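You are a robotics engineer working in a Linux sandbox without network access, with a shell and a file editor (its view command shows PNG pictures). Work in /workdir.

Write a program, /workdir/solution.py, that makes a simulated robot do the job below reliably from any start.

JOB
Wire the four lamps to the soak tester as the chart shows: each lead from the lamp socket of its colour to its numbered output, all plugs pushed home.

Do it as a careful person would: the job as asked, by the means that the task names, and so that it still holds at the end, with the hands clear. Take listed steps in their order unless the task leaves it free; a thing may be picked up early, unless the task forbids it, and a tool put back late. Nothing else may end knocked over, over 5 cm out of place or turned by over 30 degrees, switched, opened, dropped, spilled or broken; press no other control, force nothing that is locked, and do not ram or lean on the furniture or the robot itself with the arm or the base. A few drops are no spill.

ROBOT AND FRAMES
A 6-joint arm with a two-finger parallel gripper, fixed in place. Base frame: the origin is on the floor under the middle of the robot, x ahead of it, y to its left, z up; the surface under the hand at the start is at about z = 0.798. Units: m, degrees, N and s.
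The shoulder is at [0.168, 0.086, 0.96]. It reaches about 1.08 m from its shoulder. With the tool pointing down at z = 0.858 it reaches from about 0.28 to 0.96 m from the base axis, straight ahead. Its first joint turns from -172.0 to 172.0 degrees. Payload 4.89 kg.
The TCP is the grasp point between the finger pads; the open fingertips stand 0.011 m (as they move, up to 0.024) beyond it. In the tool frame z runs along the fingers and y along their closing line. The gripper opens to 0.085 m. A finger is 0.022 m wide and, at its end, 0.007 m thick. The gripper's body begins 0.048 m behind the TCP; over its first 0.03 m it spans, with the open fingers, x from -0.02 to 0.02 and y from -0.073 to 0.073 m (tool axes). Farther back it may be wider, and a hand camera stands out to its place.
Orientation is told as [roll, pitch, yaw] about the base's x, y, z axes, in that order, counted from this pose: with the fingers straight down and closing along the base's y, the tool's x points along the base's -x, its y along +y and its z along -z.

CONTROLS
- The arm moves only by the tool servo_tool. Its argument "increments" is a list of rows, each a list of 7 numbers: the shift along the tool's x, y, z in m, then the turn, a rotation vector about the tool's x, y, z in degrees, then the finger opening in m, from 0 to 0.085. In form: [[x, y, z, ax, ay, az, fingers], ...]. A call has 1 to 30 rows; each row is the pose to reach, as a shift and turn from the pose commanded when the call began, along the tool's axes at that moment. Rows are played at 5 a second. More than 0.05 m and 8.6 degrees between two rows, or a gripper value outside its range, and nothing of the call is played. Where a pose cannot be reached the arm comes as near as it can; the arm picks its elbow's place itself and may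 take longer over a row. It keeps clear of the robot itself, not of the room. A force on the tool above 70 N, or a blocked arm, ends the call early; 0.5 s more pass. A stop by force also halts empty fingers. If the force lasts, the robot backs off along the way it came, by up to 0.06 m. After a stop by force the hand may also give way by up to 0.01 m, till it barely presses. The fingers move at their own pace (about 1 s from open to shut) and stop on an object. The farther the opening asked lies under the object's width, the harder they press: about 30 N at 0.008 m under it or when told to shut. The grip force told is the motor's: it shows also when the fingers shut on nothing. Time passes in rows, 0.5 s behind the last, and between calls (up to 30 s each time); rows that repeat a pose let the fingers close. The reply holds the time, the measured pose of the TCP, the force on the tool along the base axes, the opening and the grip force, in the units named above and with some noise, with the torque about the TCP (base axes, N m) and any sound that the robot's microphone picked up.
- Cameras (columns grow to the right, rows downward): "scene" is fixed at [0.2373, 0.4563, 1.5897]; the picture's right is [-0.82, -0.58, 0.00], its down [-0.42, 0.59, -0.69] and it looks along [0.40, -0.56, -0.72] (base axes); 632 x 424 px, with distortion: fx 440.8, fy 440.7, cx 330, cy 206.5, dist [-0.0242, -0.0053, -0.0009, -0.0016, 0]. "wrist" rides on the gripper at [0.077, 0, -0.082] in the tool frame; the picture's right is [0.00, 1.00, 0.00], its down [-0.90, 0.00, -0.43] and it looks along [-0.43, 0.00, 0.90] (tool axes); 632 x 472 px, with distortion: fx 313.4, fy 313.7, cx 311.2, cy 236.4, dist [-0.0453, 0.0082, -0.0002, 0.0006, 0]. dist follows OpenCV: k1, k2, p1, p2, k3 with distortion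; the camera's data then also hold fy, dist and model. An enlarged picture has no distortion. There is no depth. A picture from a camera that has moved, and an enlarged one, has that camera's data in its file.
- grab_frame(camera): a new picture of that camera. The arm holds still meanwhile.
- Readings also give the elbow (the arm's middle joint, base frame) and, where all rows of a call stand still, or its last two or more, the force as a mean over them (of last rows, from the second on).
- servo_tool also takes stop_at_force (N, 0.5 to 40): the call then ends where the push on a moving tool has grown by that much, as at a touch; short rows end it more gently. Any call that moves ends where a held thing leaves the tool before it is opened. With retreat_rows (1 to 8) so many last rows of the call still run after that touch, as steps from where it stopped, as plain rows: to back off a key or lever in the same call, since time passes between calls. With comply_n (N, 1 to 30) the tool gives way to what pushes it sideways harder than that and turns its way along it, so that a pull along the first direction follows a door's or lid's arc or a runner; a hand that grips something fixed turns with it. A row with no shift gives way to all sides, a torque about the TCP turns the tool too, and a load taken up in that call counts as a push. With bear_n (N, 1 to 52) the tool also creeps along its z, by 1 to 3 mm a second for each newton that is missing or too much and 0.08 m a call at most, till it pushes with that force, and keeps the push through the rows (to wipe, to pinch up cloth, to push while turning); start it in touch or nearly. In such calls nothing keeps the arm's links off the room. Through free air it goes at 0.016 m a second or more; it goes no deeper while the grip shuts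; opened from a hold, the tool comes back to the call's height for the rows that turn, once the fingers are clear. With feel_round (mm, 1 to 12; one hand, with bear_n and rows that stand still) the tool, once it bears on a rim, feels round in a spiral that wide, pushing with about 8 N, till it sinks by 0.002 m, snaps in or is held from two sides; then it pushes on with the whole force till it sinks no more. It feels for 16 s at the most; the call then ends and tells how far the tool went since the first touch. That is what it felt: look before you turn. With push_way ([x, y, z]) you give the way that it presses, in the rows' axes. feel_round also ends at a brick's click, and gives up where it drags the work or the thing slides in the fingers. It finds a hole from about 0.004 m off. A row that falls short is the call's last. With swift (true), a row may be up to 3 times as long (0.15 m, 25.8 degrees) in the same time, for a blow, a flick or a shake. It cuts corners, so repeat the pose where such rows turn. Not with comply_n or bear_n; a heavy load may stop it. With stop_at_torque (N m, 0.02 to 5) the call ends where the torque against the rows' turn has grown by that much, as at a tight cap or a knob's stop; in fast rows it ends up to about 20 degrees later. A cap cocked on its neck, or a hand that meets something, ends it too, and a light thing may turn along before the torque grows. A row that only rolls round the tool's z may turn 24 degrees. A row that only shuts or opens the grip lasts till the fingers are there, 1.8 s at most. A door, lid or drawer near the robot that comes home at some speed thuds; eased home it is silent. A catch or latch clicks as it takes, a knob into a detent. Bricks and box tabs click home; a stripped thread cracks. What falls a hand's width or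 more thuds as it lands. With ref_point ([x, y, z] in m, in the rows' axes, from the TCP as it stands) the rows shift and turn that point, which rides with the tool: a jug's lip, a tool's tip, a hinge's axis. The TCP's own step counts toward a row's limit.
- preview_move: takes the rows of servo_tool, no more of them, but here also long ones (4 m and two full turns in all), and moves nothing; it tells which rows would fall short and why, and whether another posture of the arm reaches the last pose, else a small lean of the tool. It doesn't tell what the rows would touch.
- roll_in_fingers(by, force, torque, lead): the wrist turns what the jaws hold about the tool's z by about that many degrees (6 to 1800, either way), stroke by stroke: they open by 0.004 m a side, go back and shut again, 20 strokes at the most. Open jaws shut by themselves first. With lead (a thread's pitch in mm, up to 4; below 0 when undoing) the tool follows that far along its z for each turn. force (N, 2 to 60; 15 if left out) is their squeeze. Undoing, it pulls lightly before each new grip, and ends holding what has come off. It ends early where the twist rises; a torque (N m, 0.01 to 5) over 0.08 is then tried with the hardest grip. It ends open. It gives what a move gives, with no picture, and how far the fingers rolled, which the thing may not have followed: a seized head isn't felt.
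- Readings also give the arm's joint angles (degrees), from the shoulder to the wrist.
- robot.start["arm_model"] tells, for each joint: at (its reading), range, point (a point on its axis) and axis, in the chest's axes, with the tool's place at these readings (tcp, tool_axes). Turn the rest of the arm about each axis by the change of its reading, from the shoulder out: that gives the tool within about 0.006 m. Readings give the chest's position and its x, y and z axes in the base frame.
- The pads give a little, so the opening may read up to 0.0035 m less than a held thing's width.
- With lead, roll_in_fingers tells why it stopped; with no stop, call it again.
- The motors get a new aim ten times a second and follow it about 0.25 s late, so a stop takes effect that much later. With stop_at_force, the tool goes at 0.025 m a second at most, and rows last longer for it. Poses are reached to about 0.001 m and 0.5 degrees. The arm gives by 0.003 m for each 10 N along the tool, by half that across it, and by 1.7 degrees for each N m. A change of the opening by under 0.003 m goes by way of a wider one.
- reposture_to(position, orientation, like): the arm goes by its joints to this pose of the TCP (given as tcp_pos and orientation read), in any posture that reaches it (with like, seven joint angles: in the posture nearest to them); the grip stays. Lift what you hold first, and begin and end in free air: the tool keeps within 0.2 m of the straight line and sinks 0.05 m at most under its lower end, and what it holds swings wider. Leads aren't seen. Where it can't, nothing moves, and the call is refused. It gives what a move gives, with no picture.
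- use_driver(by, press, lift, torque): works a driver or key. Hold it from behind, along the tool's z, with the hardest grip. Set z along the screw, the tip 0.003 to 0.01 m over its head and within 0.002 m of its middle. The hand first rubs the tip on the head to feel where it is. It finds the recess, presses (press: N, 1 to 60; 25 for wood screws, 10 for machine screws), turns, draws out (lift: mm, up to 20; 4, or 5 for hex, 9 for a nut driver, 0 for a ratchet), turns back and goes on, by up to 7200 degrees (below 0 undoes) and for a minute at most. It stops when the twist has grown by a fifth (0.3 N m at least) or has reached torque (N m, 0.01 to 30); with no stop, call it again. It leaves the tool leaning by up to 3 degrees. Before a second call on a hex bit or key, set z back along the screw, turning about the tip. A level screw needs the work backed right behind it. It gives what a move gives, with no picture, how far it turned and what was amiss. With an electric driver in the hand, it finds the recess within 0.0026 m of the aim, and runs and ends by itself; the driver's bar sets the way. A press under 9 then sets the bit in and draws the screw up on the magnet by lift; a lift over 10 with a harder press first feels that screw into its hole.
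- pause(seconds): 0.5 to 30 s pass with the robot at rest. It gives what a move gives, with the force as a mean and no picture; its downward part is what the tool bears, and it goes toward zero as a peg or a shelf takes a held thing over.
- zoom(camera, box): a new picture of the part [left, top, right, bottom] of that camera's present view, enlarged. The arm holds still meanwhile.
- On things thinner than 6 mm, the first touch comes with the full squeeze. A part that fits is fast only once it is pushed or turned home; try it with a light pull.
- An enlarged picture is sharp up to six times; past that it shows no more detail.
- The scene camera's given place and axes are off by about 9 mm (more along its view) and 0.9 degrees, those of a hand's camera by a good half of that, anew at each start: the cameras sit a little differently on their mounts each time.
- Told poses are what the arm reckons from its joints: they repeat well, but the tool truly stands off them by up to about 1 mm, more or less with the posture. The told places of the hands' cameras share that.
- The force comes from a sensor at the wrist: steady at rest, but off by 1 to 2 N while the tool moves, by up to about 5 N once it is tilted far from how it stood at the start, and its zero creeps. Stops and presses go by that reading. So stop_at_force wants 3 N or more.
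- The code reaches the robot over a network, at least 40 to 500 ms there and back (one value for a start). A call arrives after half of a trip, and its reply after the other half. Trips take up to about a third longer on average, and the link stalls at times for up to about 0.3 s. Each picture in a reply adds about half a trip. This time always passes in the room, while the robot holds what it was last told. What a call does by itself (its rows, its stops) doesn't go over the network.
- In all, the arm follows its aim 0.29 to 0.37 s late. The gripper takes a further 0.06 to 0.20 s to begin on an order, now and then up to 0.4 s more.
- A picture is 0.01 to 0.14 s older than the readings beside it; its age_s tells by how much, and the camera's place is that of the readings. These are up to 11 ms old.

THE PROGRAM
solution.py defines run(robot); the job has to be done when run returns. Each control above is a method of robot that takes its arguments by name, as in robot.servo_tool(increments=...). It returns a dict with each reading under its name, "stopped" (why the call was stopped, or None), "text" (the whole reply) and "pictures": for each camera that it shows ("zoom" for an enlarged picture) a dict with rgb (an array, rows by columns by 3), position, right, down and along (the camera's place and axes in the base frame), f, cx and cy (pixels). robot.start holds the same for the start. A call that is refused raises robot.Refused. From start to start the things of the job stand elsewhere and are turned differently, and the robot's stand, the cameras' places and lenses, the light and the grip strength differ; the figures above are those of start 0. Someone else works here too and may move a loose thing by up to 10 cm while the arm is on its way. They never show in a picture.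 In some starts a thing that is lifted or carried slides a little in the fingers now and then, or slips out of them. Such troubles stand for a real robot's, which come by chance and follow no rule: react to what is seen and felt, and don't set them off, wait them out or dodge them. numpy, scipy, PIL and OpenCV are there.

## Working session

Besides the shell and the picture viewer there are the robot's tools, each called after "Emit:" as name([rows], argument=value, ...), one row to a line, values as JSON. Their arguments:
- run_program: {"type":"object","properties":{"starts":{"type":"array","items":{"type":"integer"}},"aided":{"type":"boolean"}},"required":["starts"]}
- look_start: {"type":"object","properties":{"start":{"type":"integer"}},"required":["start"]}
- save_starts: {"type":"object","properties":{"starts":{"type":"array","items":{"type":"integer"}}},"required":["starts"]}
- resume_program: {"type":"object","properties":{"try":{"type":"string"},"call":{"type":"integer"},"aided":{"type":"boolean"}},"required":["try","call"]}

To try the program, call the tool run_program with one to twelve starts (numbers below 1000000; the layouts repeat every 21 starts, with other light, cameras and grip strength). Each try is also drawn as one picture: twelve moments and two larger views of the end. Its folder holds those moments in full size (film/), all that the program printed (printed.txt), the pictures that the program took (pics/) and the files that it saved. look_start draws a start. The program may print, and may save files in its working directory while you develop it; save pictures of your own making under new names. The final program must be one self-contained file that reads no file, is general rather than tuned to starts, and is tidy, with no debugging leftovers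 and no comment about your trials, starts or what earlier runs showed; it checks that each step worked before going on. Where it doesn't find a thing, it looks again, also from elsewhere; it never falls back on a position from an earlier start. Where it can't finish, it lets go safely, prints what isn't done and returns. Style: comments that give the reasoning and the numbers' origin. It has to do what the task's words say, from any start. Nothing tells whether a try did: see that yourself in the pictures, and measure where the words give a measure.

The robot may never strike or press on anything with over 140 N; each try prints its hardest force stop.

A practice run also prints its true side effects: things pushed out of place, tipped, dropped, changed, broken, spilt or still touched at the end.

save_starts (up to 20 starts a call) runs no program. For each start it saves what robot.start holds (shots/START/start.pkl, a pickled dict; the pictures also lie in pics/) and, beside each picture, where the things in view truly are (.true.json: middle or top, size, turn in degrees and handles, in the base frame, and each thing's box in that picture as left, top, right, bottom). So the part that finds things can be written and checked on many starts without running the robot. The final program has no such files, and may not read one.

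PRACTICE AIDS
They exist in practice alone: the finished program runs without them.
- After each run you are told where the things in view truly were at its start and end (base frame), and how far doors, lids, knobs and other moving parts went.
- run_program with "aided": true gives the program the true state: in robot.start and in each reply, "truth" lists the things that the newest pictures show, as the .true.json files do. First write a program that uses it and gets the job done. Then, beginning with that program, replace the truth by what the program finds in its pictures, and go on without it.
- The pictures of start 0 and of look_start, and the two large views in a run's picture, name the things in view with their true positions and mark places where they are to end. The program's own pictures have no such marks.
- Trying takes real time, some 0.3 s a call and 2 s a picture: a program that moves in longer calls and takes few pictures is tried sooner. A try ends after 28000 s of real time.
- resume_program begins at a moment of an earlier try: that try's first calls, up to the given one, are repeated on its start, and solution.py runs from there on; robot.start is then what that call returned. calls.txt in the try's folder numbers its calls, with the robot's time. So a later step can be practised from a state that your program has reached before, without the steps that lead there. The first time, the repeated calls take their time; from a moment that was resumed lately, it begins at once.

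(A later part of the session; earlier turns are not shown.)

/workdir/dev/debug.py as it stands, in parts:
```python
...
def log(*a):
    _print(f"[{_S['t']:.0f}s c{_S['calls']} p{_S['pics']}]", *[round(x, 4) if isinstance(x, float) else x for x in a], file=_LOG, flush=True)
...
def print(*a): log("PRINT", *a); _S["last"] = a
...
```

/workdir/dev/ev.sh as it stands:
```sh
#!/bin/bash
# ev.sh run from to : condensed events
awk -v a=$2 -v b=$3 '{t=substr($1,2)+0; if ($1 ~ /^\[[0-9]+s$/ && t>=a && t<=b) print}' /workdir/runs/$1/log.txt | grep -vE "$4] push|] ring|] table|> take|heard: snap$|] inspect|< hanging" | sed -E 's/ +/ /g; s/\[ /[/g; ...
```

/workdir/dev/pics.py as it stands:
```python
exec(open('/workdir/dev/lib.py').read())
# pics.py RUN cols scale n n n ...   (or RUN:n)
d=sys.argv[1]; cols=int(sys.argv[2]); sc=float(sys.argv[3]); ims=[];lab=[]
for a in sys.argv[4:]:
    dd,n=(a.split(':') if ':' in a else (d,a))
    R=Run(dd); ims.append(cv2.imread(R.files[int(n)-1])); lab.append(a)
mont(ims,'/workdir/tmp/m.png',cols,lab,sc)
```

View /workdir/runs/025_start11/film.png

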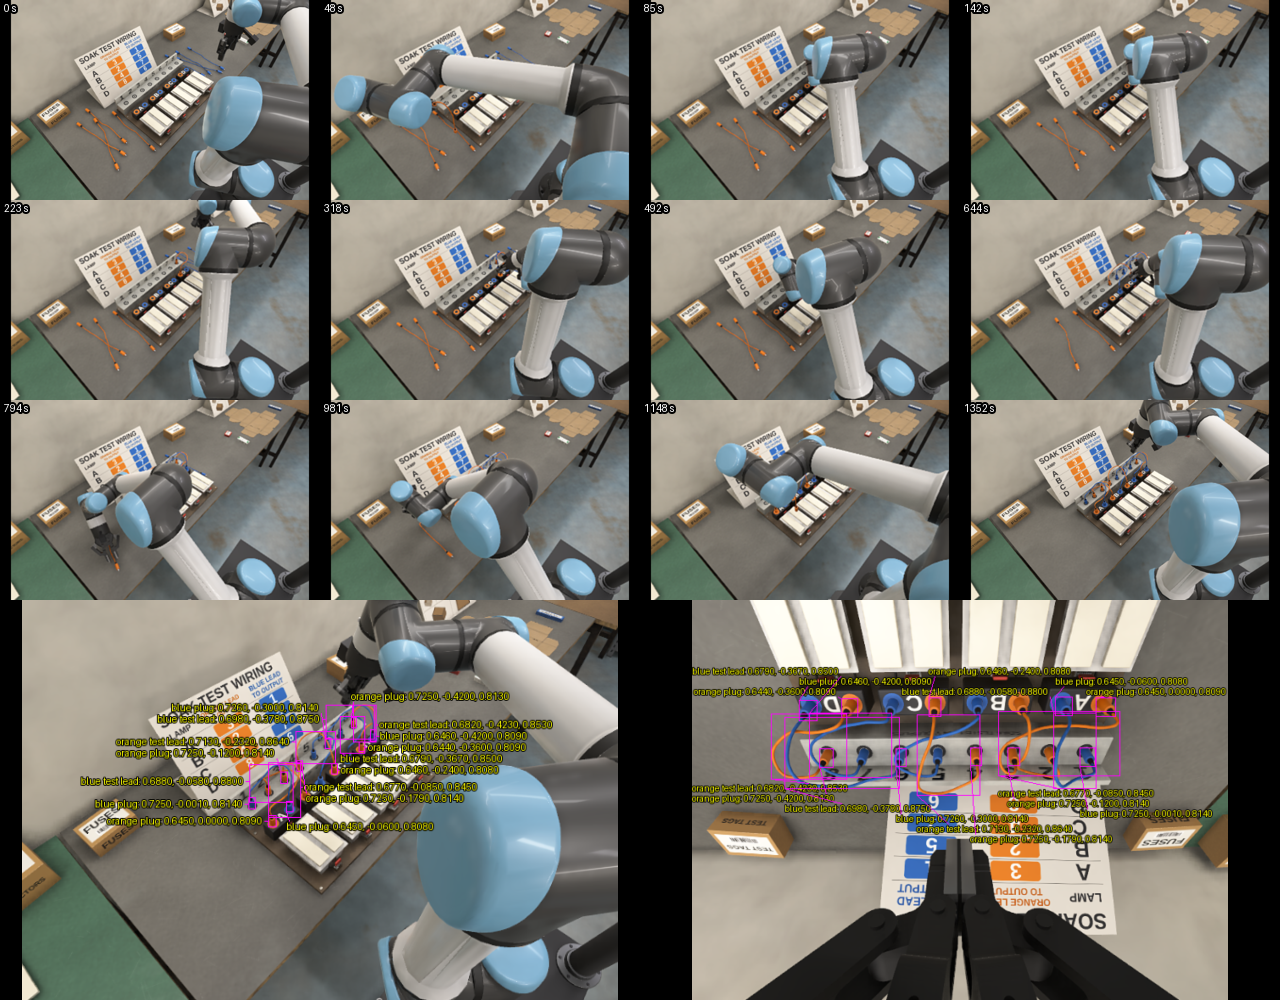

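```bash
cd /workdir; for d in runs/025_*; do grep -B5 "cannot be gripped" $d/log.txt | grep -E "top|side|cannot" | sed -E "s/ +/ /g; s/\[ /[/g; s/ \]/]/g; s/Plug//g; s/TRUE //g; s/: the free.*//" | sed "s/^/${d:14} /" | cut -c1-150; done
```

```text
1 [78s c48 p12] top []
1 [78s c48 p12] PRINT Output 8
1 [319s c187 p32] top ['c=[-0.107 -0.113 -0.031] yaw=349 tilt=57']
1 [319s c187 p32] PRINT Output 6
1 [560s c325 p51] top ['c=[-0.094 0.003 -0.032] yaw=8 tilt=58']
1 [565s c328 p52] side None
1 [568s c331 p53] side None
1 [570s c334 p54] side None
1 [570s c334 p54] PRINT Output 4
1 [814s c466 p73] top ['c=[-0.032 0.091 -0.033] yaw=37 tilt=67']
1 [819s c469 p74] side None
1 [821s c472 p75] side None
1 [821s c472 p75] PRINT Output 3
10 [82s c46 p11] top []
10 [82s c46 p11] PRINT Output 8
10 [523s c292 p47] top ['c=[-0.096 0.003 -0.031] yaw=1 tilt=58']
10 [523s c292 p47] PRINT Output 4
11 [92s c47 p11] top []
11 [92s c47 p11] PRINT Output 8
11 [1046s c523 p70] top []
11 [1046s c523 p70] PRINT Output 2
11 [1109s c554 p73] top []
11 [1115s c557 p74] side (c=[-0.022 0.174 0.007] pin=[-0.383 0.895 -0.228] s=0.83)
11 [1115s c557 p74] PRINT Output 2
13 [503s c258 p43] top ['c=[-0.107 0.008 -0.029] yaw=355 tilt=49']
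13 [503s c258 p43] PRINT Output 4
13 [774s c396 p62] top []
13 [779s c399 p63] side None
13 [782s c402 p64] side None
13 [782s c402 p64] PRINT Output 2
13 [845s c433 p67] top []
13 [845s c433 p67] PRINT Output 2
16 [689s c420 p68] top []
16 [689s c420 p68] PRINT Output 1
18 [75s c48 p12] top []
18 [75s c48 p12] PRINT Output 8
18 [214s c134 p24] top []
18 [214s c134 p24] PRINT Output 7
18 [357s c222 p37] top ['c=[-0.103 -0.115 -0.028] yaw=339 tilt=43']
18 [357s c222 p37] PRINT Output 6
18 [769s c478 p78] top []
18 [773s c481 p79] side (c=[-0.118 0.118 0.008] pin=[-0.921 0.26 -0.291] s=0.70)
18 [773s c481 p79] PRINT Output 2
2 [434s c261 p44] top ['c=[-0.12 -0.001 0.006] yaw=356 tilt=70']
2 [439s c264 p45] side (c=[-0.12 -0.001 0.007] pin=[-0.911 0.043 -0.41] s=0.78)
2 [439s c264 p45] PRINT Output 4
4 [391s c212 p38] top ['c=[-0.061 0.006 -0.025] yaw=123 tilt=28']
4 [396s c215 p39] side None
4 [396s c215 p39] PRINT Output 5
4 [661s c357 p60] top ['c=[-0.115 0.116 0.009] yaw=337 tilt=80']
4 [666s c360 p61] side (c=[-0.115 0.117 0.008] pin=[-0.89 0.347 -0.294] s=0.62)
4 [666s c360 p61] PRINT Output 3
4 [828s c446 p72] top []
4 [834s c449 p73] side None
4 [836s c452 p74] side None
4 [839s c455 p75] side None
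4 [839s c455 p75] PRINT Output 2
5 [78s c47 p11] top []
5 [78s c47 p11] PRINT Output 8
5 [783s c454 p72] top []
5 [788s c457 p73] side None
5 [790s c460 p74] side None
5 [790s c460 p74] PRINT Output 1
7 [158s c104 p21] top []
7 [158s c104 p21] PRINT Output 7
7 [380s c247 p43] top []
7 [384s c250 p44] side (c=[-0.112 -0.062 0.022] pin=[-0.803 0.24 0.545] s=0.58)
7 [384s c250 p44] PRINT Output 5
9 [86s c46 p11] top []
9 [86s c46 p11] PRINT Output 8
9 [249s c130 p22] top []
9 [249s c130 p22] PRINT Output 7
```

```bash
cd /workdir; cat > tmp/l1.py <<'EOF'
import re,glob,sys,numpy as np
np.set_printoptions(precision=0,suppress=True,linewidth=200)
rows=[]
for d in sorted(sum([glob.glob(f'runs/{r}_*') for r in sys.argv[1:]],[])):
    cur=None
    for l in open(d+'/log.txt'):
        m=re.search(r'> lay (\d+) (\d+)',l)
        if m: cur=dict(d=d[5:],s=int(m[1]),tr=int(m[2]),t=l.split()[0],res=None,ok=True,true=None); rows.append(cur); continue
        if cur is None: continue
        m=re.search(r'\] laying (\S+) (\S+)',l)
        if m: cur['f']=(m[1],m[2])
        m=re.search(r'< hanging \[(.*)\]',l)
        if m: cur['hang']=m[1]
        m=re.search(r'\] top .*?c=\[(.*?)\]',l)
        if m and cur['true'] is None: cur['true']=np.array(m[1].split(),float)
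        m=re.search(r'\] side Plug\(c=\[(.*?)\] pin=\[(.*?)\]',l)
        if m and cur['res'] is None: cur['res']=np.array(m[1].split(),float); cur['pin']=np.array(m[2].split(),float)
        if 'cannot be gripped' in l: cur['ok']=False
        if 'plug_in' in l and int(l.split()[-1])<8: cur=None
for s in range(15,7,-1):
    lamp=[.18,.06,-.06,-.18][(s-8)//2]
    print('output',s,'lamp',lamp)
    for tr in (0,1,2):
        out=[]
        for r in rows:
            if r['s']==s and r['tr']==tr:
                p=r['true'] if r['true'] is not None else r['res']
                out.append(('' if r['ok'] else 'X')+('?' if p is None else '%d,%+d'%(p[0]*1e3,(p[1]-lamp)*1e3))+('' if r.get('f',('0','0'))==('0','0') else '*'))
        if out: print('  try',tr,' '.join(out))
EOF
python3 tmp/l1.py 025
```

```text
output 15 lamp -0.18
  try 0 -89,-7 X? X? X? -86,-27 -84,-31 X? -91,-22 -83,-33 X? -76,-27 X?
  try 1 -118,-16 -105,-23 -118,-14 -103,-23 -115,-14 -119,-14
output 14 lamp -0.18
  try 0 -102,-13 -118,-4 -117,-1 -111,-7 -110,+17 X? -107,-8 -109,-5 -116,-7 X? X?
  try 1 -118,-7 -136,+0 -132,-12 -129,-11
output 13 lamp -0.06
  try 0 -123,+28 X-107,-53 -114,+0 -120,-9 -108,-9 -111,-2 X-103,-55 -127,-32 -113,-10 -127,-8 -112,-3 -111,-9
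  try 1 -132,-8 -136,-2
output 12 lamp -0.06
  try 0 -132,-2 -119,+18 -117,-1 -104,+9 -134,-8 -113,+27 -107,+1 -111,+1 X-61,+66 -113,+4 X-112,-2 -113,+25
  try 1 -145,-6 -127,-9
output 11 lamp 0.06
  try 0 -112,-5 X-94,-56 X-96,-56 -100,-5 X-107,-52 -104,-16 -115,-37 X-120,-61 -103,-20 -106,-9 -103,-12
  try 1 -120,-9 -127,-9 -131,-9 -122,-16 -111,-12
output 10 lamp 0.06
  try 0 -101,+12 ? -96,-1 -112,+4 -112,-24 -112,-17 -110,-9 -117,+2 X-115,+56 -103,+13 -100,-1 -108,-17
  try 1 X-32,+31 -140,-10
  try 2 -52,+63
output 9 lamp 0.18
  try 0 -93,+23 -98,-16 -105,-12 ? X? -106,-30 X-118,-62 -103,-14 X? -102,-9 -104,-15 -108,-7
  try 1 X? X? -118,-14 -129,-8
  try 2 X-22,-6 -129,+20
output 8 lamp 0.18
  try 0 -114,-3 -113,-3 -120,+5 -136,-5 -120,+0 X? -115,-15 -119,-5 -138,+22 X? -120,-11 -116,+3
  try 1 -145,-3 -132,-6
```

```bash
cd /workdir; for n in 0 1 5 9; do echo == $n; grep -E "> lay |laying|hanging|held:|> plug_in" runs/025_start$n/log.txt | head -22 | sed -E "s/ +/ /g" | cut -c1-120; done; python3 dev/pics.py 025_start1 4 0.6 9 10 11 12 025_start5:8 025_start5:9 025_start5:10 025_start5:11
```

```text
== 0
[35s c25 p8] > lay 15 0
[47s c29 p8] laying 0 0 [ 0.321 -0.557 -0.766]
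[54s c31 p9] < hanging [-0.055 -0.063 -0.217]
[63s c34 p9] > plug_in 15
[65s c36 p10] held: slide -1.4 depth 2.8 y 0.1 tilt 2.0
[67s c38 p11] held: slide 0.1 depth 0.0 y 0.0 tilt 0.3
[104s c62 p14] > plug_in 6
[106s c64 p15] held: slide -1.2 depth -0.1 y 0.7 tilt -2.3
[134s c81 p17] > lay 14 0
[143s c84 p17] laying 0 0 [ 0.36 -0.623 -0.695]
[150s c86 p18] < hanging [-0.055 -0.031 -0.215]
[159s c89 p18] > plug_in 14
[160s c91 p19] held: slide -1.8 depth 1.2 y -0.1 tilt 0.2
[198s c115 p22] > plug_in 5
[200s c117 p23] held: slide -1.8 depth 0.6 y 0.9 tilt -4.5
[202s c119 p24] held: slide 0.4 depth 0.1 y 1.0 tilt 1.3
[229s c136 p26] > lay 13 0
[238s c139 p26] laying 0 0 [ 0.321 -0.556 -0.767]
[245s c141 p27] < hanging [-0.064 -0.011 -0.213]
[254s c144 p27] > plug_in 13
[256s c146 p28] held: slide -0.3 depth 1.6 y -0.3 tilt -1.8
[258s c148 p29] held: slide -0.4 depth -0.2 y 0.4 tilt -0.1
== 1
[34s c25 p8] > lay 15 0
[44s c28 p8] laying 0 0 [ 0.321 -0.556 -0.767]
[51s c30 p9] < hanging [-0.051 -0.029 -0.212]
[60s c33 p9] > plug_in 15
[62s c35 p10] held: slide -1.4 depth 2.0 y -0.1 tilt 1.5
[63s c37 p11] held: slide 0.0 depth 0.2 y -0.1 tilt -0.2
[93s c58 p12] > lay 15 1
[100s c61 p12] laying 0 0 [ 0.321 -0.556 -0.767]
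[107s c63 p13] < hanging [-0.055 -0.009 -0.217]
[116s c66 p13] > plug_in 15
[118s c68 p14] held: slide -0.5 depth 0.4 y -0.0 tilt -0.1
[154s c92 p17] > plug_in 6
[156s c94 p18] held: slide -1.5 depth -0.1 y -0.1 tilt -2.6
[182s c111 p20] > lay 14 0
[191s c114 p20] laying 0 0 [ 0.321 -0.556 -0.767]
[198s c116 p21] < hanging [-0.06 -0.021 -0.213]
[207s c119 p21] > plug_in 14
[208s c121 p22] held: slide -0.8 depth 1.2 y -0.2 tilt -1.3
[245s c145 p25] > plug_in 5
[247s c147 p26] held: slide -0.7 depth -0.3 y 0.2 tilt -2.6
[274s c164 p28] > lay 13 0
[284s c167 p28] laying 0 0 [ 0.341 -0.591 -0.731]
== 5
[34s c25 p8] > lay 15 0
[45s c29 p8] laying 0 0 [ 0.32 -0.554 -0.768]
[52s c31 p9] < hanging [-0.045 -0.011 -0.213]
[61s c34 p9] > plug_in 15
[62s c36 p10] held: slide -1.3 depth 1.1 y 1.1 tilt -1.3
[93s c57 p11] > lay 15 1
[100s c60 p11] laying 0 0 [ 0.321 -0.557 -0.766]
[107s c62 p12] < hanging [-0.051 -0.011 -0.216]
[115s c65 p12] > plug_in 15
[117s c67 p13] held: slide -0.6 depth 0.4 y 0.8 tilt -2.9
[153s c91 p16] > plug_in 6
[155s c93 p17] held: slide 0.6 depth -1.9 y 0.6 tilt 0.2
[156s c95 p18] held: slide 0.2 depth -0.1 y 0.7 tilt 0.4
[183s c112 p20] > lay 14 0
[192s c115 p20] laying 0 0 [ 0.322 -0.558 -0.765]
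[199s c117 p21] < hanging [-0.053 -0.033 -0.216]
[208s c120 p21] > plug_in 14
[209s c122 p22] held: slide -0.1 depth 0.6 y 1.1 tilt -2.1
[245s c146 p25] > plug_in 5
[247s c148 p26] held: slide 1.2 depth -1.6 y 0.6 tilt -0.1
[249s c150 p27] held: slide -0.2 depth -0.3 y 0.8 tilt -0.7
[276s c167 p29] > lay 13 0
== 9
[39s c25 p8] > lay 15 0
[51s c28 p8] laying 0 0 [ 0.321 -0.557 -0.766]
[58s c30 p9] < hanging [-0.057 0.016 -0.213]
[67s c33 p9] > plug_in 15
[69s c35 p10] held: slide -1.5 depth 1.0 y 0.3 tilt -0.7
[104s c56 p11] > lay 15 1
[111s c59 p11] laying 0 0 [ 0.321 -0.557 -0.766]
[118s c61 p12] < hanging [-0.044 0.034 -0.217]
[128s c64 p12] > plug_in 15
[130s c66 p13] held: slide -0.3 depth 0.1 y 0.5 tilt -2.4
[171s c90 p16] > plug_in 6
[173s c92 p17] held: slide -1.4 depth 0.1 y 0.9 tilt 0.2
[203s c109 p19] > lay 14 0
[213s c112 p19] laying 0 0 [ 0.322 -0.558 -0.765]
[220s c114 p20] < hanging [-0.066 0.012 -0.216]
[230s c117 p20] > plug_in 14
[231s c119 p21] held: slide -1.0 depth 1.0 y 0.5 tilt -2.3
[265s c140 p22] > lay 14 1
[273s c143 p22] laying 0 0 [ 0.321 -0.557 -0.766]
[280s c145 p23] < hanging [-0.047 0.027 -0.215]
[289s c148 p23] > plug_in 14
[291s c150 p24] held: slide -0.5 depth 1.0 y 0.7 tilt -1.7
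```

View /workdir/tmp/m.png

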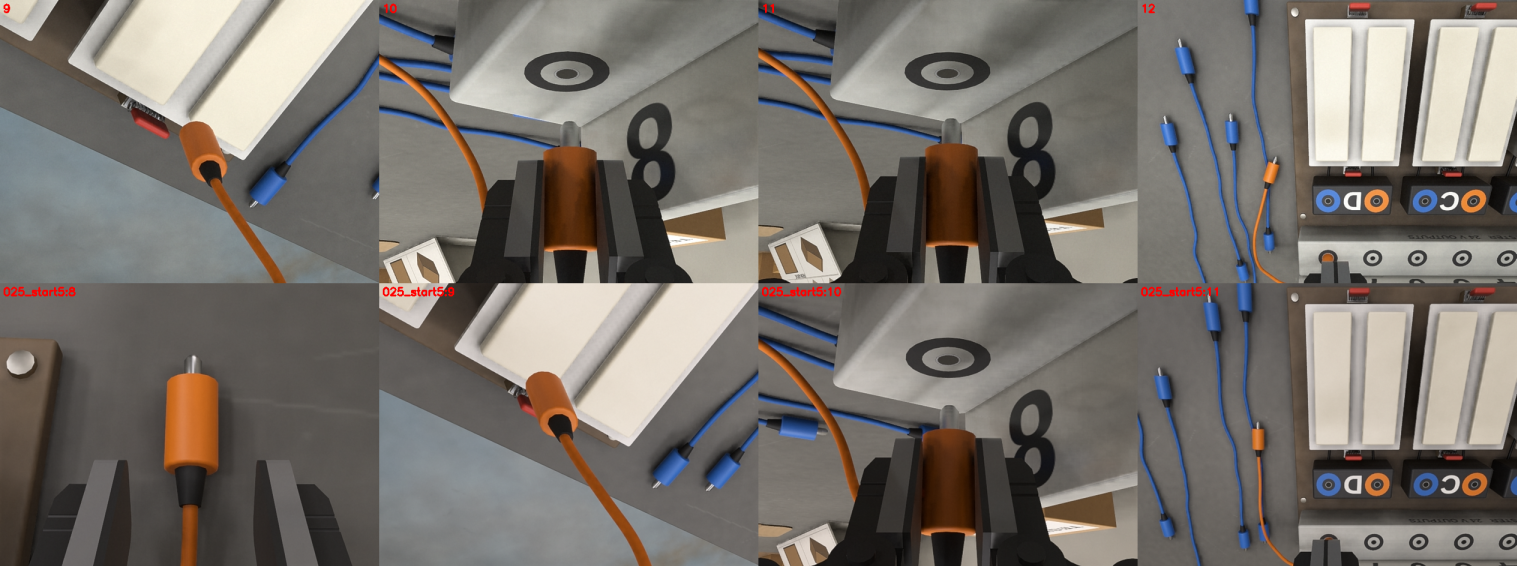

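```bash
cd /workdir; dev/ev.sh 025_start1 620 760 "" 200; echo; dev/ev.sh 025_start11 185 235 "" 200; echo;  dev/ev.sh 025_start11 905 1000 "" 200; echo; dev/ev.sh 025_start7 465 510 "" 200
```

```text
[626s c365 p57] top ['c=[-0.12 0.051 0.019] yaw=319 tilt=90']
[631s c368 p58] side (c=[-0.121 0.052 0.018] pin=[-0.757 0.654 -0.003] s=0.71)
[631s c368 p58] > pick Grip(c=[-0.121 0.052 0.018] pin=[-0.757 0.654 -0.003] cost=0.6 sl40) 4 [. .]
[636s c371 p59] pick sees (c=[-0.122 0.052 0.018] pin=[-0.751 0.66 0.002] s=0.81) ['c=[-0.12 0.051 0.019] yaw=139 tilt=90']
[640s c373 p59] STOP stopped in row 7: the force on the tool changed by as much as was asked; the commanded pose now lies on the row's line, as far along as the tool got
[640s c373 p59] PRINT Output 4: the fingers landed on something.
[648s c380 p60] top ['c=[-0.12 0.051 0.019] yaw=319 tilt=90']
[652s c383 p61] side (c=[-0.121 0.052 0.019] pin=[-0.754 0.657 -0.01] s=0.70)
[652s c383 p61] > pick Grip(c=[-0.121 0.052 0.019] pin=[-0.754 0.657 -0.01] cost=0.0 sl40) 4 [. .]
[658s c386 p62] pick sees (c=[-0.121 0.052 0.019] pin=[-0.75 0.661 -0.008] s=0.80) ['c=[-0.12 0.051 0.019] yaw=139 tilt=90']
[663s c389 p62] closed 0.0149 [1.5 2.92 -0.38]
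[669s c393 p62] > plug_in 4
[671s c395 p63] held: slide -0.2 depth -1.6 y 0.2 tilt -5.1
[673s c397 p64] held: slide -0.0 depth 0.0 y 0.2 tilt 1.0
[684s c405 p64] > wire 10
[689s c408 p65] > pick Grip(c=[0.009 0.264 -0.049] pin=[0.208 -0.978 0.] cost=0.0 sl40) 10
[693s c411 p66] pick sees (c=[0.01 0.264 -0.037] pin=[0.191 -0.961 -0.201] s=0.76) ['c=[0.009 0.263 -0.039] yaw=100 tilt=99']
[698s c414 p66] closed 0.0149 [0.52 0.4 3.07]
[698s c414 p66] > lay 10 0
[710s c418 p66] laying 0 0 [0.32 -0.554 -0.768]
[726s c423 p67] > plug_in 10
[728s c425 p68] held: slide 0.7 depth 3.7 y 0.3 tilt 18.0
[728s c425 p68] PRINT Output 3: the plug sits badly in the fingers.
[729s c426 p68] > lay_out
[754s c433 p68] STOP stopped in row 8: the force on the tool changed by as much as was asked; the commanded pose now lies on the row's line, as far along as the tool got
[760s c439 p69] > pick Grip(c=[-0.155 0.334 -0.049] pin=[-0.998 -0.058 0.] cost=0.0 sl40) 10

[195s c101 p17] > wire 14
[200s c104 p18] > pick Grip(c=[-0.081 -0.292 -0.049] pin=[-0.994 -0.109 0.] cost=0.0 sl40) 14
[207s c107 p19] pick sees (c=[-0.082 -0.291 -0.049] pin=[-0.994 -0.108 -0.] s=0.92) ['c=[-0.08 -0.291 -0.047] yaw=6 tilt=90']
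[211s c109 p19] STOP stopped in row 4: the force on the tool changed by as much as was asked; the commanded pose now lies on the row's line, as far along as the tool got
[211s c109 p19] PRINT Output 7: the fingers landed on something.
[221s c116 p20] > pick Grip(c=[0.139 -0.302 -0.049] pin=[0.974 0.225 0.] cost=0.0 sl40) 14
[228s c119 p21] pick sees (c=[0.139 -0.302 -0.049] pin=[0.974 0.227 0.] s=1.00) []
[234s c122 p21] closed 0.0147 [0.04 -0.04 2.39]
[234s c122 p21] > lay 14 1

[950s c481 p65] PRINT Output 2: the plug sits badly in the fingers.
[952s c482 p65] > lay_out
[977s c489 p65] STOP stopped in row 6: the force on the tool changed by as much as was asked; the commanded pose now lies on the row's line, as far along as the tool got
[985s c495 p66] > pick Grip(c=[0.103 0.332 -0.049] pin=[-0.452 -0.892 0.] cost=0.0 sl40) 9
[990s c498 p67] pick sees (c=[0.102 0.331 -0.049] pin=[-0.453 -0.892 0.] s=1.00) []
[997s c501 p67] closed 0.0147 [0.63 -0.11 5.31]
[997s c501 p67] > lay 9 1

[466s c304 p50] > wire 11
[470s c307 p51] > pick Grip(c=[-0.12 0.323 -0.049] pin=[-0.925 0.381 0.] cost=0.0 sl40) 11
[477s c310 p52] pick sees (c=[-0.12 0.323 -0.049] pin=[-0.925 0.381 0.] s=1.00) ['c=[-0.117 0.322 -0.046] yaw=157 tilt=90']
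[480s c312 p52] STOP stopped in row 5: the force on the tool changed by as much as was asked; the commanded pose now lies on the row's line, as far along as the tool got
[480s c312 p52] PRINT Output 4: the fingers landed on something.
[487s c319 p53] > pick Grip(c=[-0.123 0.286 -0.049] pin=[-0.995 -0.1 0.] cost=1.5 sl49) 11
[493s c322 p54] pick sees (c=[-0.123 0.286 -0.049] pin=[-0.994 -0.11 0.] s=0.86) ['c=[-0.12 0.286 -0.046] yaw=6 tilt=90']
[498s c325 p54] closed 0.0148 [-3.02 -0.31 5.59]
[498s c325 p54] > lay 11 1
[508s c329 p54] laying 0 0 [0.322 -0.558 -0.765]
```

```bash
cd /workdir; dev/ev.sh 025_start11 890 952 "" 200; python3 dev/pics.py 025_start1 4 0.6 59 66 67 68 025_start11:19 025_start11:64 025_start11:65 025_start7:52
```

```text
[950s c481 p65] PRINT Output 2: the plug sits badly in the fingers.
[952s c482 p65] > lay_out
```

View /workdir/tmp/m.png

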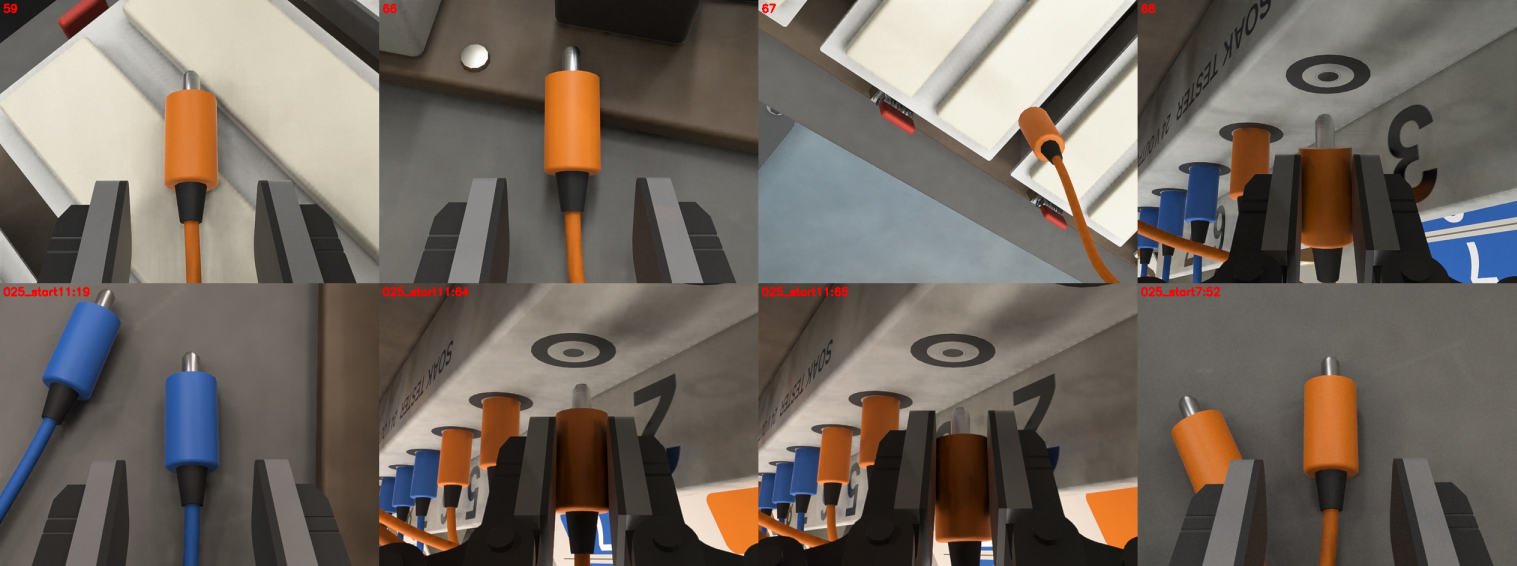

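```bash
cd /workdir; awk '{t=substr($1,2)+0; if ($1 ~ /^\[[0-9]+s$/ && t>=790 && t<=953) print}' runs/025_start11/log.txt | sed -E 's/ +/ /g' | cut -c1-170 | head -70; sed -n 105,111p runs/025_start11/calls.txt | cut -c1-400; ls runs/025_start11/ runs/025_start11/film
```

```text
[794s c403 p62] pick sees Plug(c=[-0.128 0.457 -0.049] pin=[-0.944 0.33 -0. ] s=1.00) []
[794s c403 p62] > take Grip(c=[-0.128 0.457 -0.049] pin=[-0.944 0.33 -0. ] cost=0.0 held=[-3.129 -0. 22.501] 40)
[800s c406 p62] closed 0.0147 [-0.45 1.32 2.95]
[800s c406 p62] > lay 9 0
[810s c409 p62] laying 0 0 [ 0.319 -0.553 -0.769]
[817s c411 p63] < hanging [-0.064 -0.047 -0.206]
[827s c414 p63] > plug_in 9
[829s c416 p64] held: slide -1.4 depth 1.3 y -0.3 tilt -1.2
[829s c416 p64] ring [-0.187 -0.029]
[833s c418 p64] push 4.5 [-0.162 2.735 -1.154] [-1.88 -1.85 19.6 ]
[835s c419 p64] push 7.0 [-0.049 2.859 -2.822] [-1.14 -2. 21.85]
[837s c420 p64] push 15.5 [ 0.938 1.798 -10.69 ] [-4.11 -4.47 22.1 ]
[839s c421 p64] push 20.0 [ 1.028 1.767 -10.694] [-7.21 -4.43 31.63]
[841s c422 p64] push 11.7 [ 0.857 1.623 -10.717] [-3.73 -3.92 15.98]
[847s c427 p65] held: slide -8.2 depth 0.2 y -0.2 tilt -1.3
[847s c427 p65] ring [-0.793 0.154]
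[852s c429 p65] push 4.5 [-0.376 2.463 -1.678] [-2.08 -2.44 17.27]
[854s c430 p65] push 7.0 [-0.105 2.39 -2.015] [-2.56 -2.73 21.12]
[857s c432 p65] push 4.5 [-0.517 2.195 -2.511] [-2.12 -2.21 16.59]
[859s c433 p65] push 7.0 [-0.482 2.053 -2.612] [-4.73 -0.56 21.73]
[861s c434 p65] push 15.5 [-0.459 2.149 -2.621] [-7.86 -1.55 39.02]
[865s c436 p65] push 4.5 [ 1.112 2.003 -2.145] [-2.2 -5.63 17.31]
[867s c437 p65] push 7.0 [ 1.16 1.943 -2.382] [-3.06 -5.99 21.18]
[869s c438 p65] push 15.5 [ 1.541 2.055 -2.39 ] [-6.35 -7.01 38.84]
[873s c440 p65] push 4.5 [-0.551 3.016 -2.044] [-0.84 -1.84 17.24]
[874s c441 p65] push 7.0 [-0.452 3.042 -2.28 ] [-1.64 -2.61 21.22]
[876s c442 p65] push 15.5 [-0.306 3.006 -2.421] [-6.97 -1.31 39.13]
[880s c444 p65] push 4.5 [ 0.481 2.232 -2.472] [-2.45 -1.81 14.58]
[882s c445 p65] push 7.0 [ 0.543 2.251 -2.477] [-5.95 -3.23 20.56]
[884s c446 p65] push 15.5 [ 0.566 2.23 -2.386] [-6.64 -3.26 37.32]
[888s c448 p65] push 4.5 [-2.563 0.401 -2.43 ] [-8.74 0.16 15.42]
[890s c449 p65] push 7.0 [-2.6 0.451 -2.499] [-13.97 -0.04 22.24]
[892s c450 p65] push 15.5 [-2.44 0.554 -2.712] [-17.8 -0.75 38.76]
[896s c452 p65] push 4.5 [ 1.617 0.583 -2.474] [-5.34 -8.01 15.07]
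[898s c453 p65] push 7.0 [ 1.652 0.327 -2.412] [-6.85 -8.11 20.74]
[900s c454 p65] push 15.5 [ 1.725 0.45 -2.421] [-9.68 -9.84 38.27]
[904s c456 p65] push 4.5 [-1.987 -1.037 -2.363] [-13.55 -3.06 15.98]
[905s c457 p65] push 7.0 [-2.026 -1.019 -2.402] [-14.75 -3.61 22.28]
[907s c458 p65] push 15.5 [-1.966 -0.979 -2.448] [-20.29 -3.11 39.4 ]
[911s c460 p65] push 4.5 [ 1.303 2.444 -2.445] [ 1.75 -6.2 13.45]
[913s c461 p65] push 7.0 [ 1.353 2.504 -2.445] [-3.24 -6. 18.43]
[915s c462 p65] push 15.5 [ 1.376 2.51 -2.454] [-4.42 -5.71 37.45]
[919s c464 p65] push 4.5 [-2.224 2.614 -2.564] [-6.79 1.21 15.26]
[920s c465 p65] push 7.0 [-2.211 2.69 -2.572] [-8.37 1.03 20.93]
[923s c466 p65] push 15.5 [-2.1 2.681 -2.514] [-11.06 0.52 38.54]
[926s c468 p65] push 4.5 [ 1.49 -1.114 -2.436] [-10.05 -10.91 16.33]
[928s c469 p65] push 7.0 [ 1.451 -1.097 -2.475] [-10.91 -11.4 22.52]
[930s c470 p65] push 15.5 [ 1.56 -1.058 -2.386] [-14.89 -12.21 38.98]
[934s c472 p65] push 4.5 [-3.058 0.952 -2.562] [-10.53 2.04 15.96]
[936s c473 p65] push 7.0 [-3.06 0.862 -2.631] [-11.11 1.83 20.15]
[938s c474 p65] push 15.5 [-2.986 0.928 -2.613] [-15.45 1.07 38.49]
[942s c476 p65] push 4.5 [-0.404 2.765 -2.672] [-2.05 -1.74 14.64]
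[944s c477 p65] push 7.0 [-0.44 2.873 -2.641] [-2.77 -1.88 18.72]
[946s c478 p65] push 15.5 [-0.368 2.795 -2.618] [-6.05 -2.61 37.34]
[950s c481 p65] PRINT Output 2: the plug sits badly in the fingers.
[952s c482 p65] > lay_out
105 201.4 s preview_move
106 207.3 s servo_tool
107 207.7 s zoom
108 209.7 s servo_tool
109 211.4 s servo_tool
110 212.8 s pause
111 214.1 s servo_tool
runs/025_start11/:
calls.txt
film
film.png
log.txt
pics
printed.txt
solution.py

runs/025_start11/film:
00_0s.png
01_48s.png
02_85s.png
03_142s.png
04_223s.png
05_318s.png
06_492s.png
07_644s.png
08_794s.png
09_981s.png
10_1148s.png
11_1352s.png
```

```bash
cd /workdir; grep -E "> plug_in|push (4.5|15.5|10|9|11)" runs/025_start11/log.txt | sed -E 's/ +/ /g' | awk '{t=substr($1,2)+0; if (t<845 || t>950) print}' | cut -c1-120 | head -90; grep CAL runs/025_start11/log.txt
```

```text
[72s c34 p9] > plug_in 15
[78s c38 p10] push 4.5 [ 0.475 -0.383 -2.551] [1.45 0.19 5.7 ]
[82s c40 p10] push 15.5 [ 0.767 -0.142 -9.06 ] [ 1.17 0.23 12.61]
[84s c41 p10] push 10.1 [ 0.821 -0.242 -9.082] [ 2.17 -0.28 4.37]
[134s c65 p12] > plug_in 15
[140s c69 p13] push 4.5 [-0.059 0.008 -2.544] [2.86 1.04 4.65]
[144s c71 p13] push 15.5 [-0.032 -0.133 -9.525] [ 1.65 1.91 12.07]
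[146s c72 p13] push 10.5 [-0.072 -0.186 -9.544] [3.2 0.49 3.67]
[179s c91 p16] > plug_in 6
[185s c95 p17] push 4.5 [-0.212 -0.303 -2.837] [ 0.67 -0.51 3.06]
[189s c97 p17] push 15.5 [ 0.046 -0.18 -9.517] [ 0.59 0.69 12.56]
[191s c98 p17] push 10.5 [ 0.024 -0.073 -9.569] [ 1.21 -0.46 2.27]
[260s c130 p22] > plug_in 14
[266s c134 p23] push 4.5 [ 0.313 2.8 -0.958] [-0.47 0.21 11.32]
[270s c136 p23] push 4.5 [ 0.422 2.853 -0.558] [-0.48 0.68 11.27]
[273s c138 p23] push 4.5 [ 0.404 1.978 -0.626] [-0.23 0.05 13.65]
[277s c140 p23] push 4.5 [ 0.183 2.305 -0.557] [-0.76 0.43 12.54]
[280s c142 p23] push 4.5 [ 0.121 2.18 -3.98 ] [ 0.25 -0.45 7.47]
[284s c144 p23] push 15.5 [ 0.702 1.887 -9.325] [-0.92 -0.24 16.95]
[286s c145 p23] push 10.3 [ 0.657 1.834 -9.35 ] [ 1.25 -1.22 8.98]
[320s c164 p26] > plug_in 5
[326s c168 p27] push 4.5 [ 1.356 0.169 -4.372] [-1.29 -1.9 6.03]
[330s c170 p27] push 15.5 [ 1.243 -0.137 -9.693] [-2.44 -0.2 16.8 ]
[332s c171 p27] push 10.7 [ 1.25 -0.13 -9.683] [-1.02 -1.23 8.32]
[381s c191 p30] > plug_in 13
[388s c195 p31] push 4.5 [ 0.116 1.955 -0.684] [-0.87 0.32 13.6 ]
[391s c197 p31] push 4.5 [ 0.439 2.267 -1.151] [-0.98 0. 13.22]
[395s c199 p31] push 15.5 [ 0.391 0.473 -9.787] [-4.3 -1.27 16.13]
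[397s c200 p31] push 10.8 [ 0.383 0.418 -9.781] [-3.7 -3.61 8.71]
[430s c219 p34] > plug_in 7
[436s c223 p35] push 4.5 [ 1.555 0.242 -3.549] [ 0.23 -0.69 4.68]
[440s c225 p35] push 15.5 [ 1.588 0.164 -9.207] [-2.46 0.46 15.49]
[442s c226 p35] push 10.2 [ 1.522 0.074 -9.221] [-1.03 -1.29 6.26]
[492s c246 p38] > plug_in 12
[498s c250 p39] push 4.5 [ 1.28 0.42 -4.607] [-1.73 -4.23 10.11]
[502s c252 p39] push 15.5 [ 1.585 0.239 -9.448] [-5.63 -3.39 20.93]
[504s c253 p39] push 10.4 [ 1.488 0.188 -9.408] [-4.65 -4.31 11.29]
[538s c272 p42] > plug_in 3
[544s c276 p43] push 4.5 [ 1.658 0.507 -4.696] [-0.31 -2.07 5.33]
[548s c278 p43] push 15.5 [ 1.925 -0.346 -10.043] [-1.26 -2.34 18.99]
[550s c279 p43] push 11.0 [ 1.742 -0.339 -10.07 ] [ 0.16 -3.53 10.23]
[601s c300 p46] > plug_in 11
[608s c304 p47] push 4.5 [ 0.376 1.904 -1.27 ] [-1.25 -0.51 15.66]
[611s c306 p47] push 15.5 [ 0.971 -0.18 -9.698] [-6.61 -3.84 21.8 ]
[613s c307 p47] push 10.7 [ 0.943 -0.132 -9.624] [-4.9 -4.39 12.3 ]
[646s c326 p50] > plug_in 4
[653s c330 p51] push 4.5 [ 1.88 -0.041 -4.663] [ 0.15 -3.59 5.27]
[656s c332 p51] push 15.5 [ 1.743 0.093 -10.052] [-1.73 -3.23 17.12]
[658s c333 p51] push 11.1 [ 1.678 0.131 -10.074] [-0.12 -3.79 7.87]
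[709s c354 p54] > plug_in 10
[715s c358 p55] push 4.5 [ 0.254 0.316 -5.24 ] [-3.18 -3.76 11.16]
[719s c360 p55] push 15.5 [ 0.89 -0.009 -10.159] [-7.1 -4.7 21.1]
[721s c361 p55] push 11.2 [ 0.852 -0.062 -10.181] [-5.75 -4.75 14.29]
[754s c380 p58] > plug_in 0
[763s c386 p60] push 4.5 [ 2.673 2.034 -0.992] [-1.61 -0.05 18.97]
[767s c388 p60] push 4.5 [ 2.571 1.179 -1.191] [-1.23 1.71 18.74]
[772s c391 p60] push 4.5 [ 2.919 0.46 -5.83 ] [ 1.43 -2.69 7.51]
[776s c393 p60] push 15.5 [ 2.616 0.318 -10.536] [-2.54 -4.12 21.32]
[778s c394 p60] push 11.5 [ 2.533 0.261 -10.547] [-0.96 -4.16 12.72]
[827s c414 p63] > plug_in 9
[833s c418 p64] push 4.5 [-0.162 2.735 -1.154] [-1.88 -1.85 19.6 ]
[837s c420 p64] push 15.5 [ 0.938 1.798 -10.69 ] [-4.11 -4.47 22.1 ]
[841s c422 p64] push 11.7 [ 0.857 1.623 -10.717] [-3.73 -3.92 15.98]
[1026s c510 p68] > plug_in 9
[1033s c514 p69] push 4.5 [ 0.72 -0.259 -2.74 ] [ 0.69 -1.37 4.4 ]
[1036s c516 p69] push 15.5 [ 0.979 -0.183 -9.617] [-0.28 -1.83 12.09]
[1038s c517 p69] push 10.6 [ 0.921 -0.184 -9.71 ] [ 2.86 -3.63 3.39]
[1089s c541 p71] > plug_in 9
[1096s c545 p72] push 4.5 [ 0.026 0.05 -2.28 ] [ 0.06 -0.89 4.4 ]
[1099s c547 p72] push 15.5 [ 0.069 0.102 -9.264] [-0.47 -1.6 13.43]
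[1101s c548 p72] push 10.3 [ 0.026 0.05 -9.28 ] [ 1.21 -1.5 3.92]
[1159s c575 p75] > plug_in 9
[1165s c579 p76] push 4.5 [-0.034 -0.309 -2.534] [ 0.5 -1.32 4.98]
[1169s c581 p76] push 15.5 [ 0.14 -0.251 -9.015] [-0.09 -1.54 12.96]
[1170s c582 p76] push 10.0 [ 0.103 -0.272 -9.034] [ 1.34 -1.44 3.96]
[1203s c601 p79] > plug_in 2
[1209s c605 p80] push 4.5 [-0.211 0.234 -2.655] [ 0.49 -0.95 2.87]
[1213s c607 p80] push 15.5 [ 0.254 0.094 -9.837] [ 1. -0.36 11.69]
[1215s c608 p80] push 10.8 [ 0.289 0.134 -9.755] [ 1.61 -1.2 2.48]
[1265s c628 p83] > plug_in 8
[1274s c634 p85] push 4.5 [ 0.107 0.195 -2.92 ] [ 0.25 -0.53 4.6 ]
[1277s c636 p85] push 15.5 [-0.048 0.748 -9.326] [ 0.77 0.27 11.5 ]
[1279s c637 p85] push 10.3 [-0.136 0.717 -9.345] [2.93 0.46 2.84]
[1312s c656 p88] > plug_in 1
[1319s c660 p89] push 4.5 [-0.36 -0.136 -3. ] [ 0.4 -1.55 2.69]
[1323s c662 p89] push 15.5 [-0.198 -0.375 -9.984] [ 0.15 0.14 12.19]
[1324s c663 p89] push 11.0 [ -0.16 -0.336 -10. ] [ 0.71 -0.72 2.69]
[19s c13 p5] CAL [0.6449, -0.2096, 0.79536, 0.00152] [-0.0005, -0.00339, -0.00122, -0.40636, -0.31251, 0.26118] [1.0589244365692139, 1.004421353340149, 0.9383018016815186]
```

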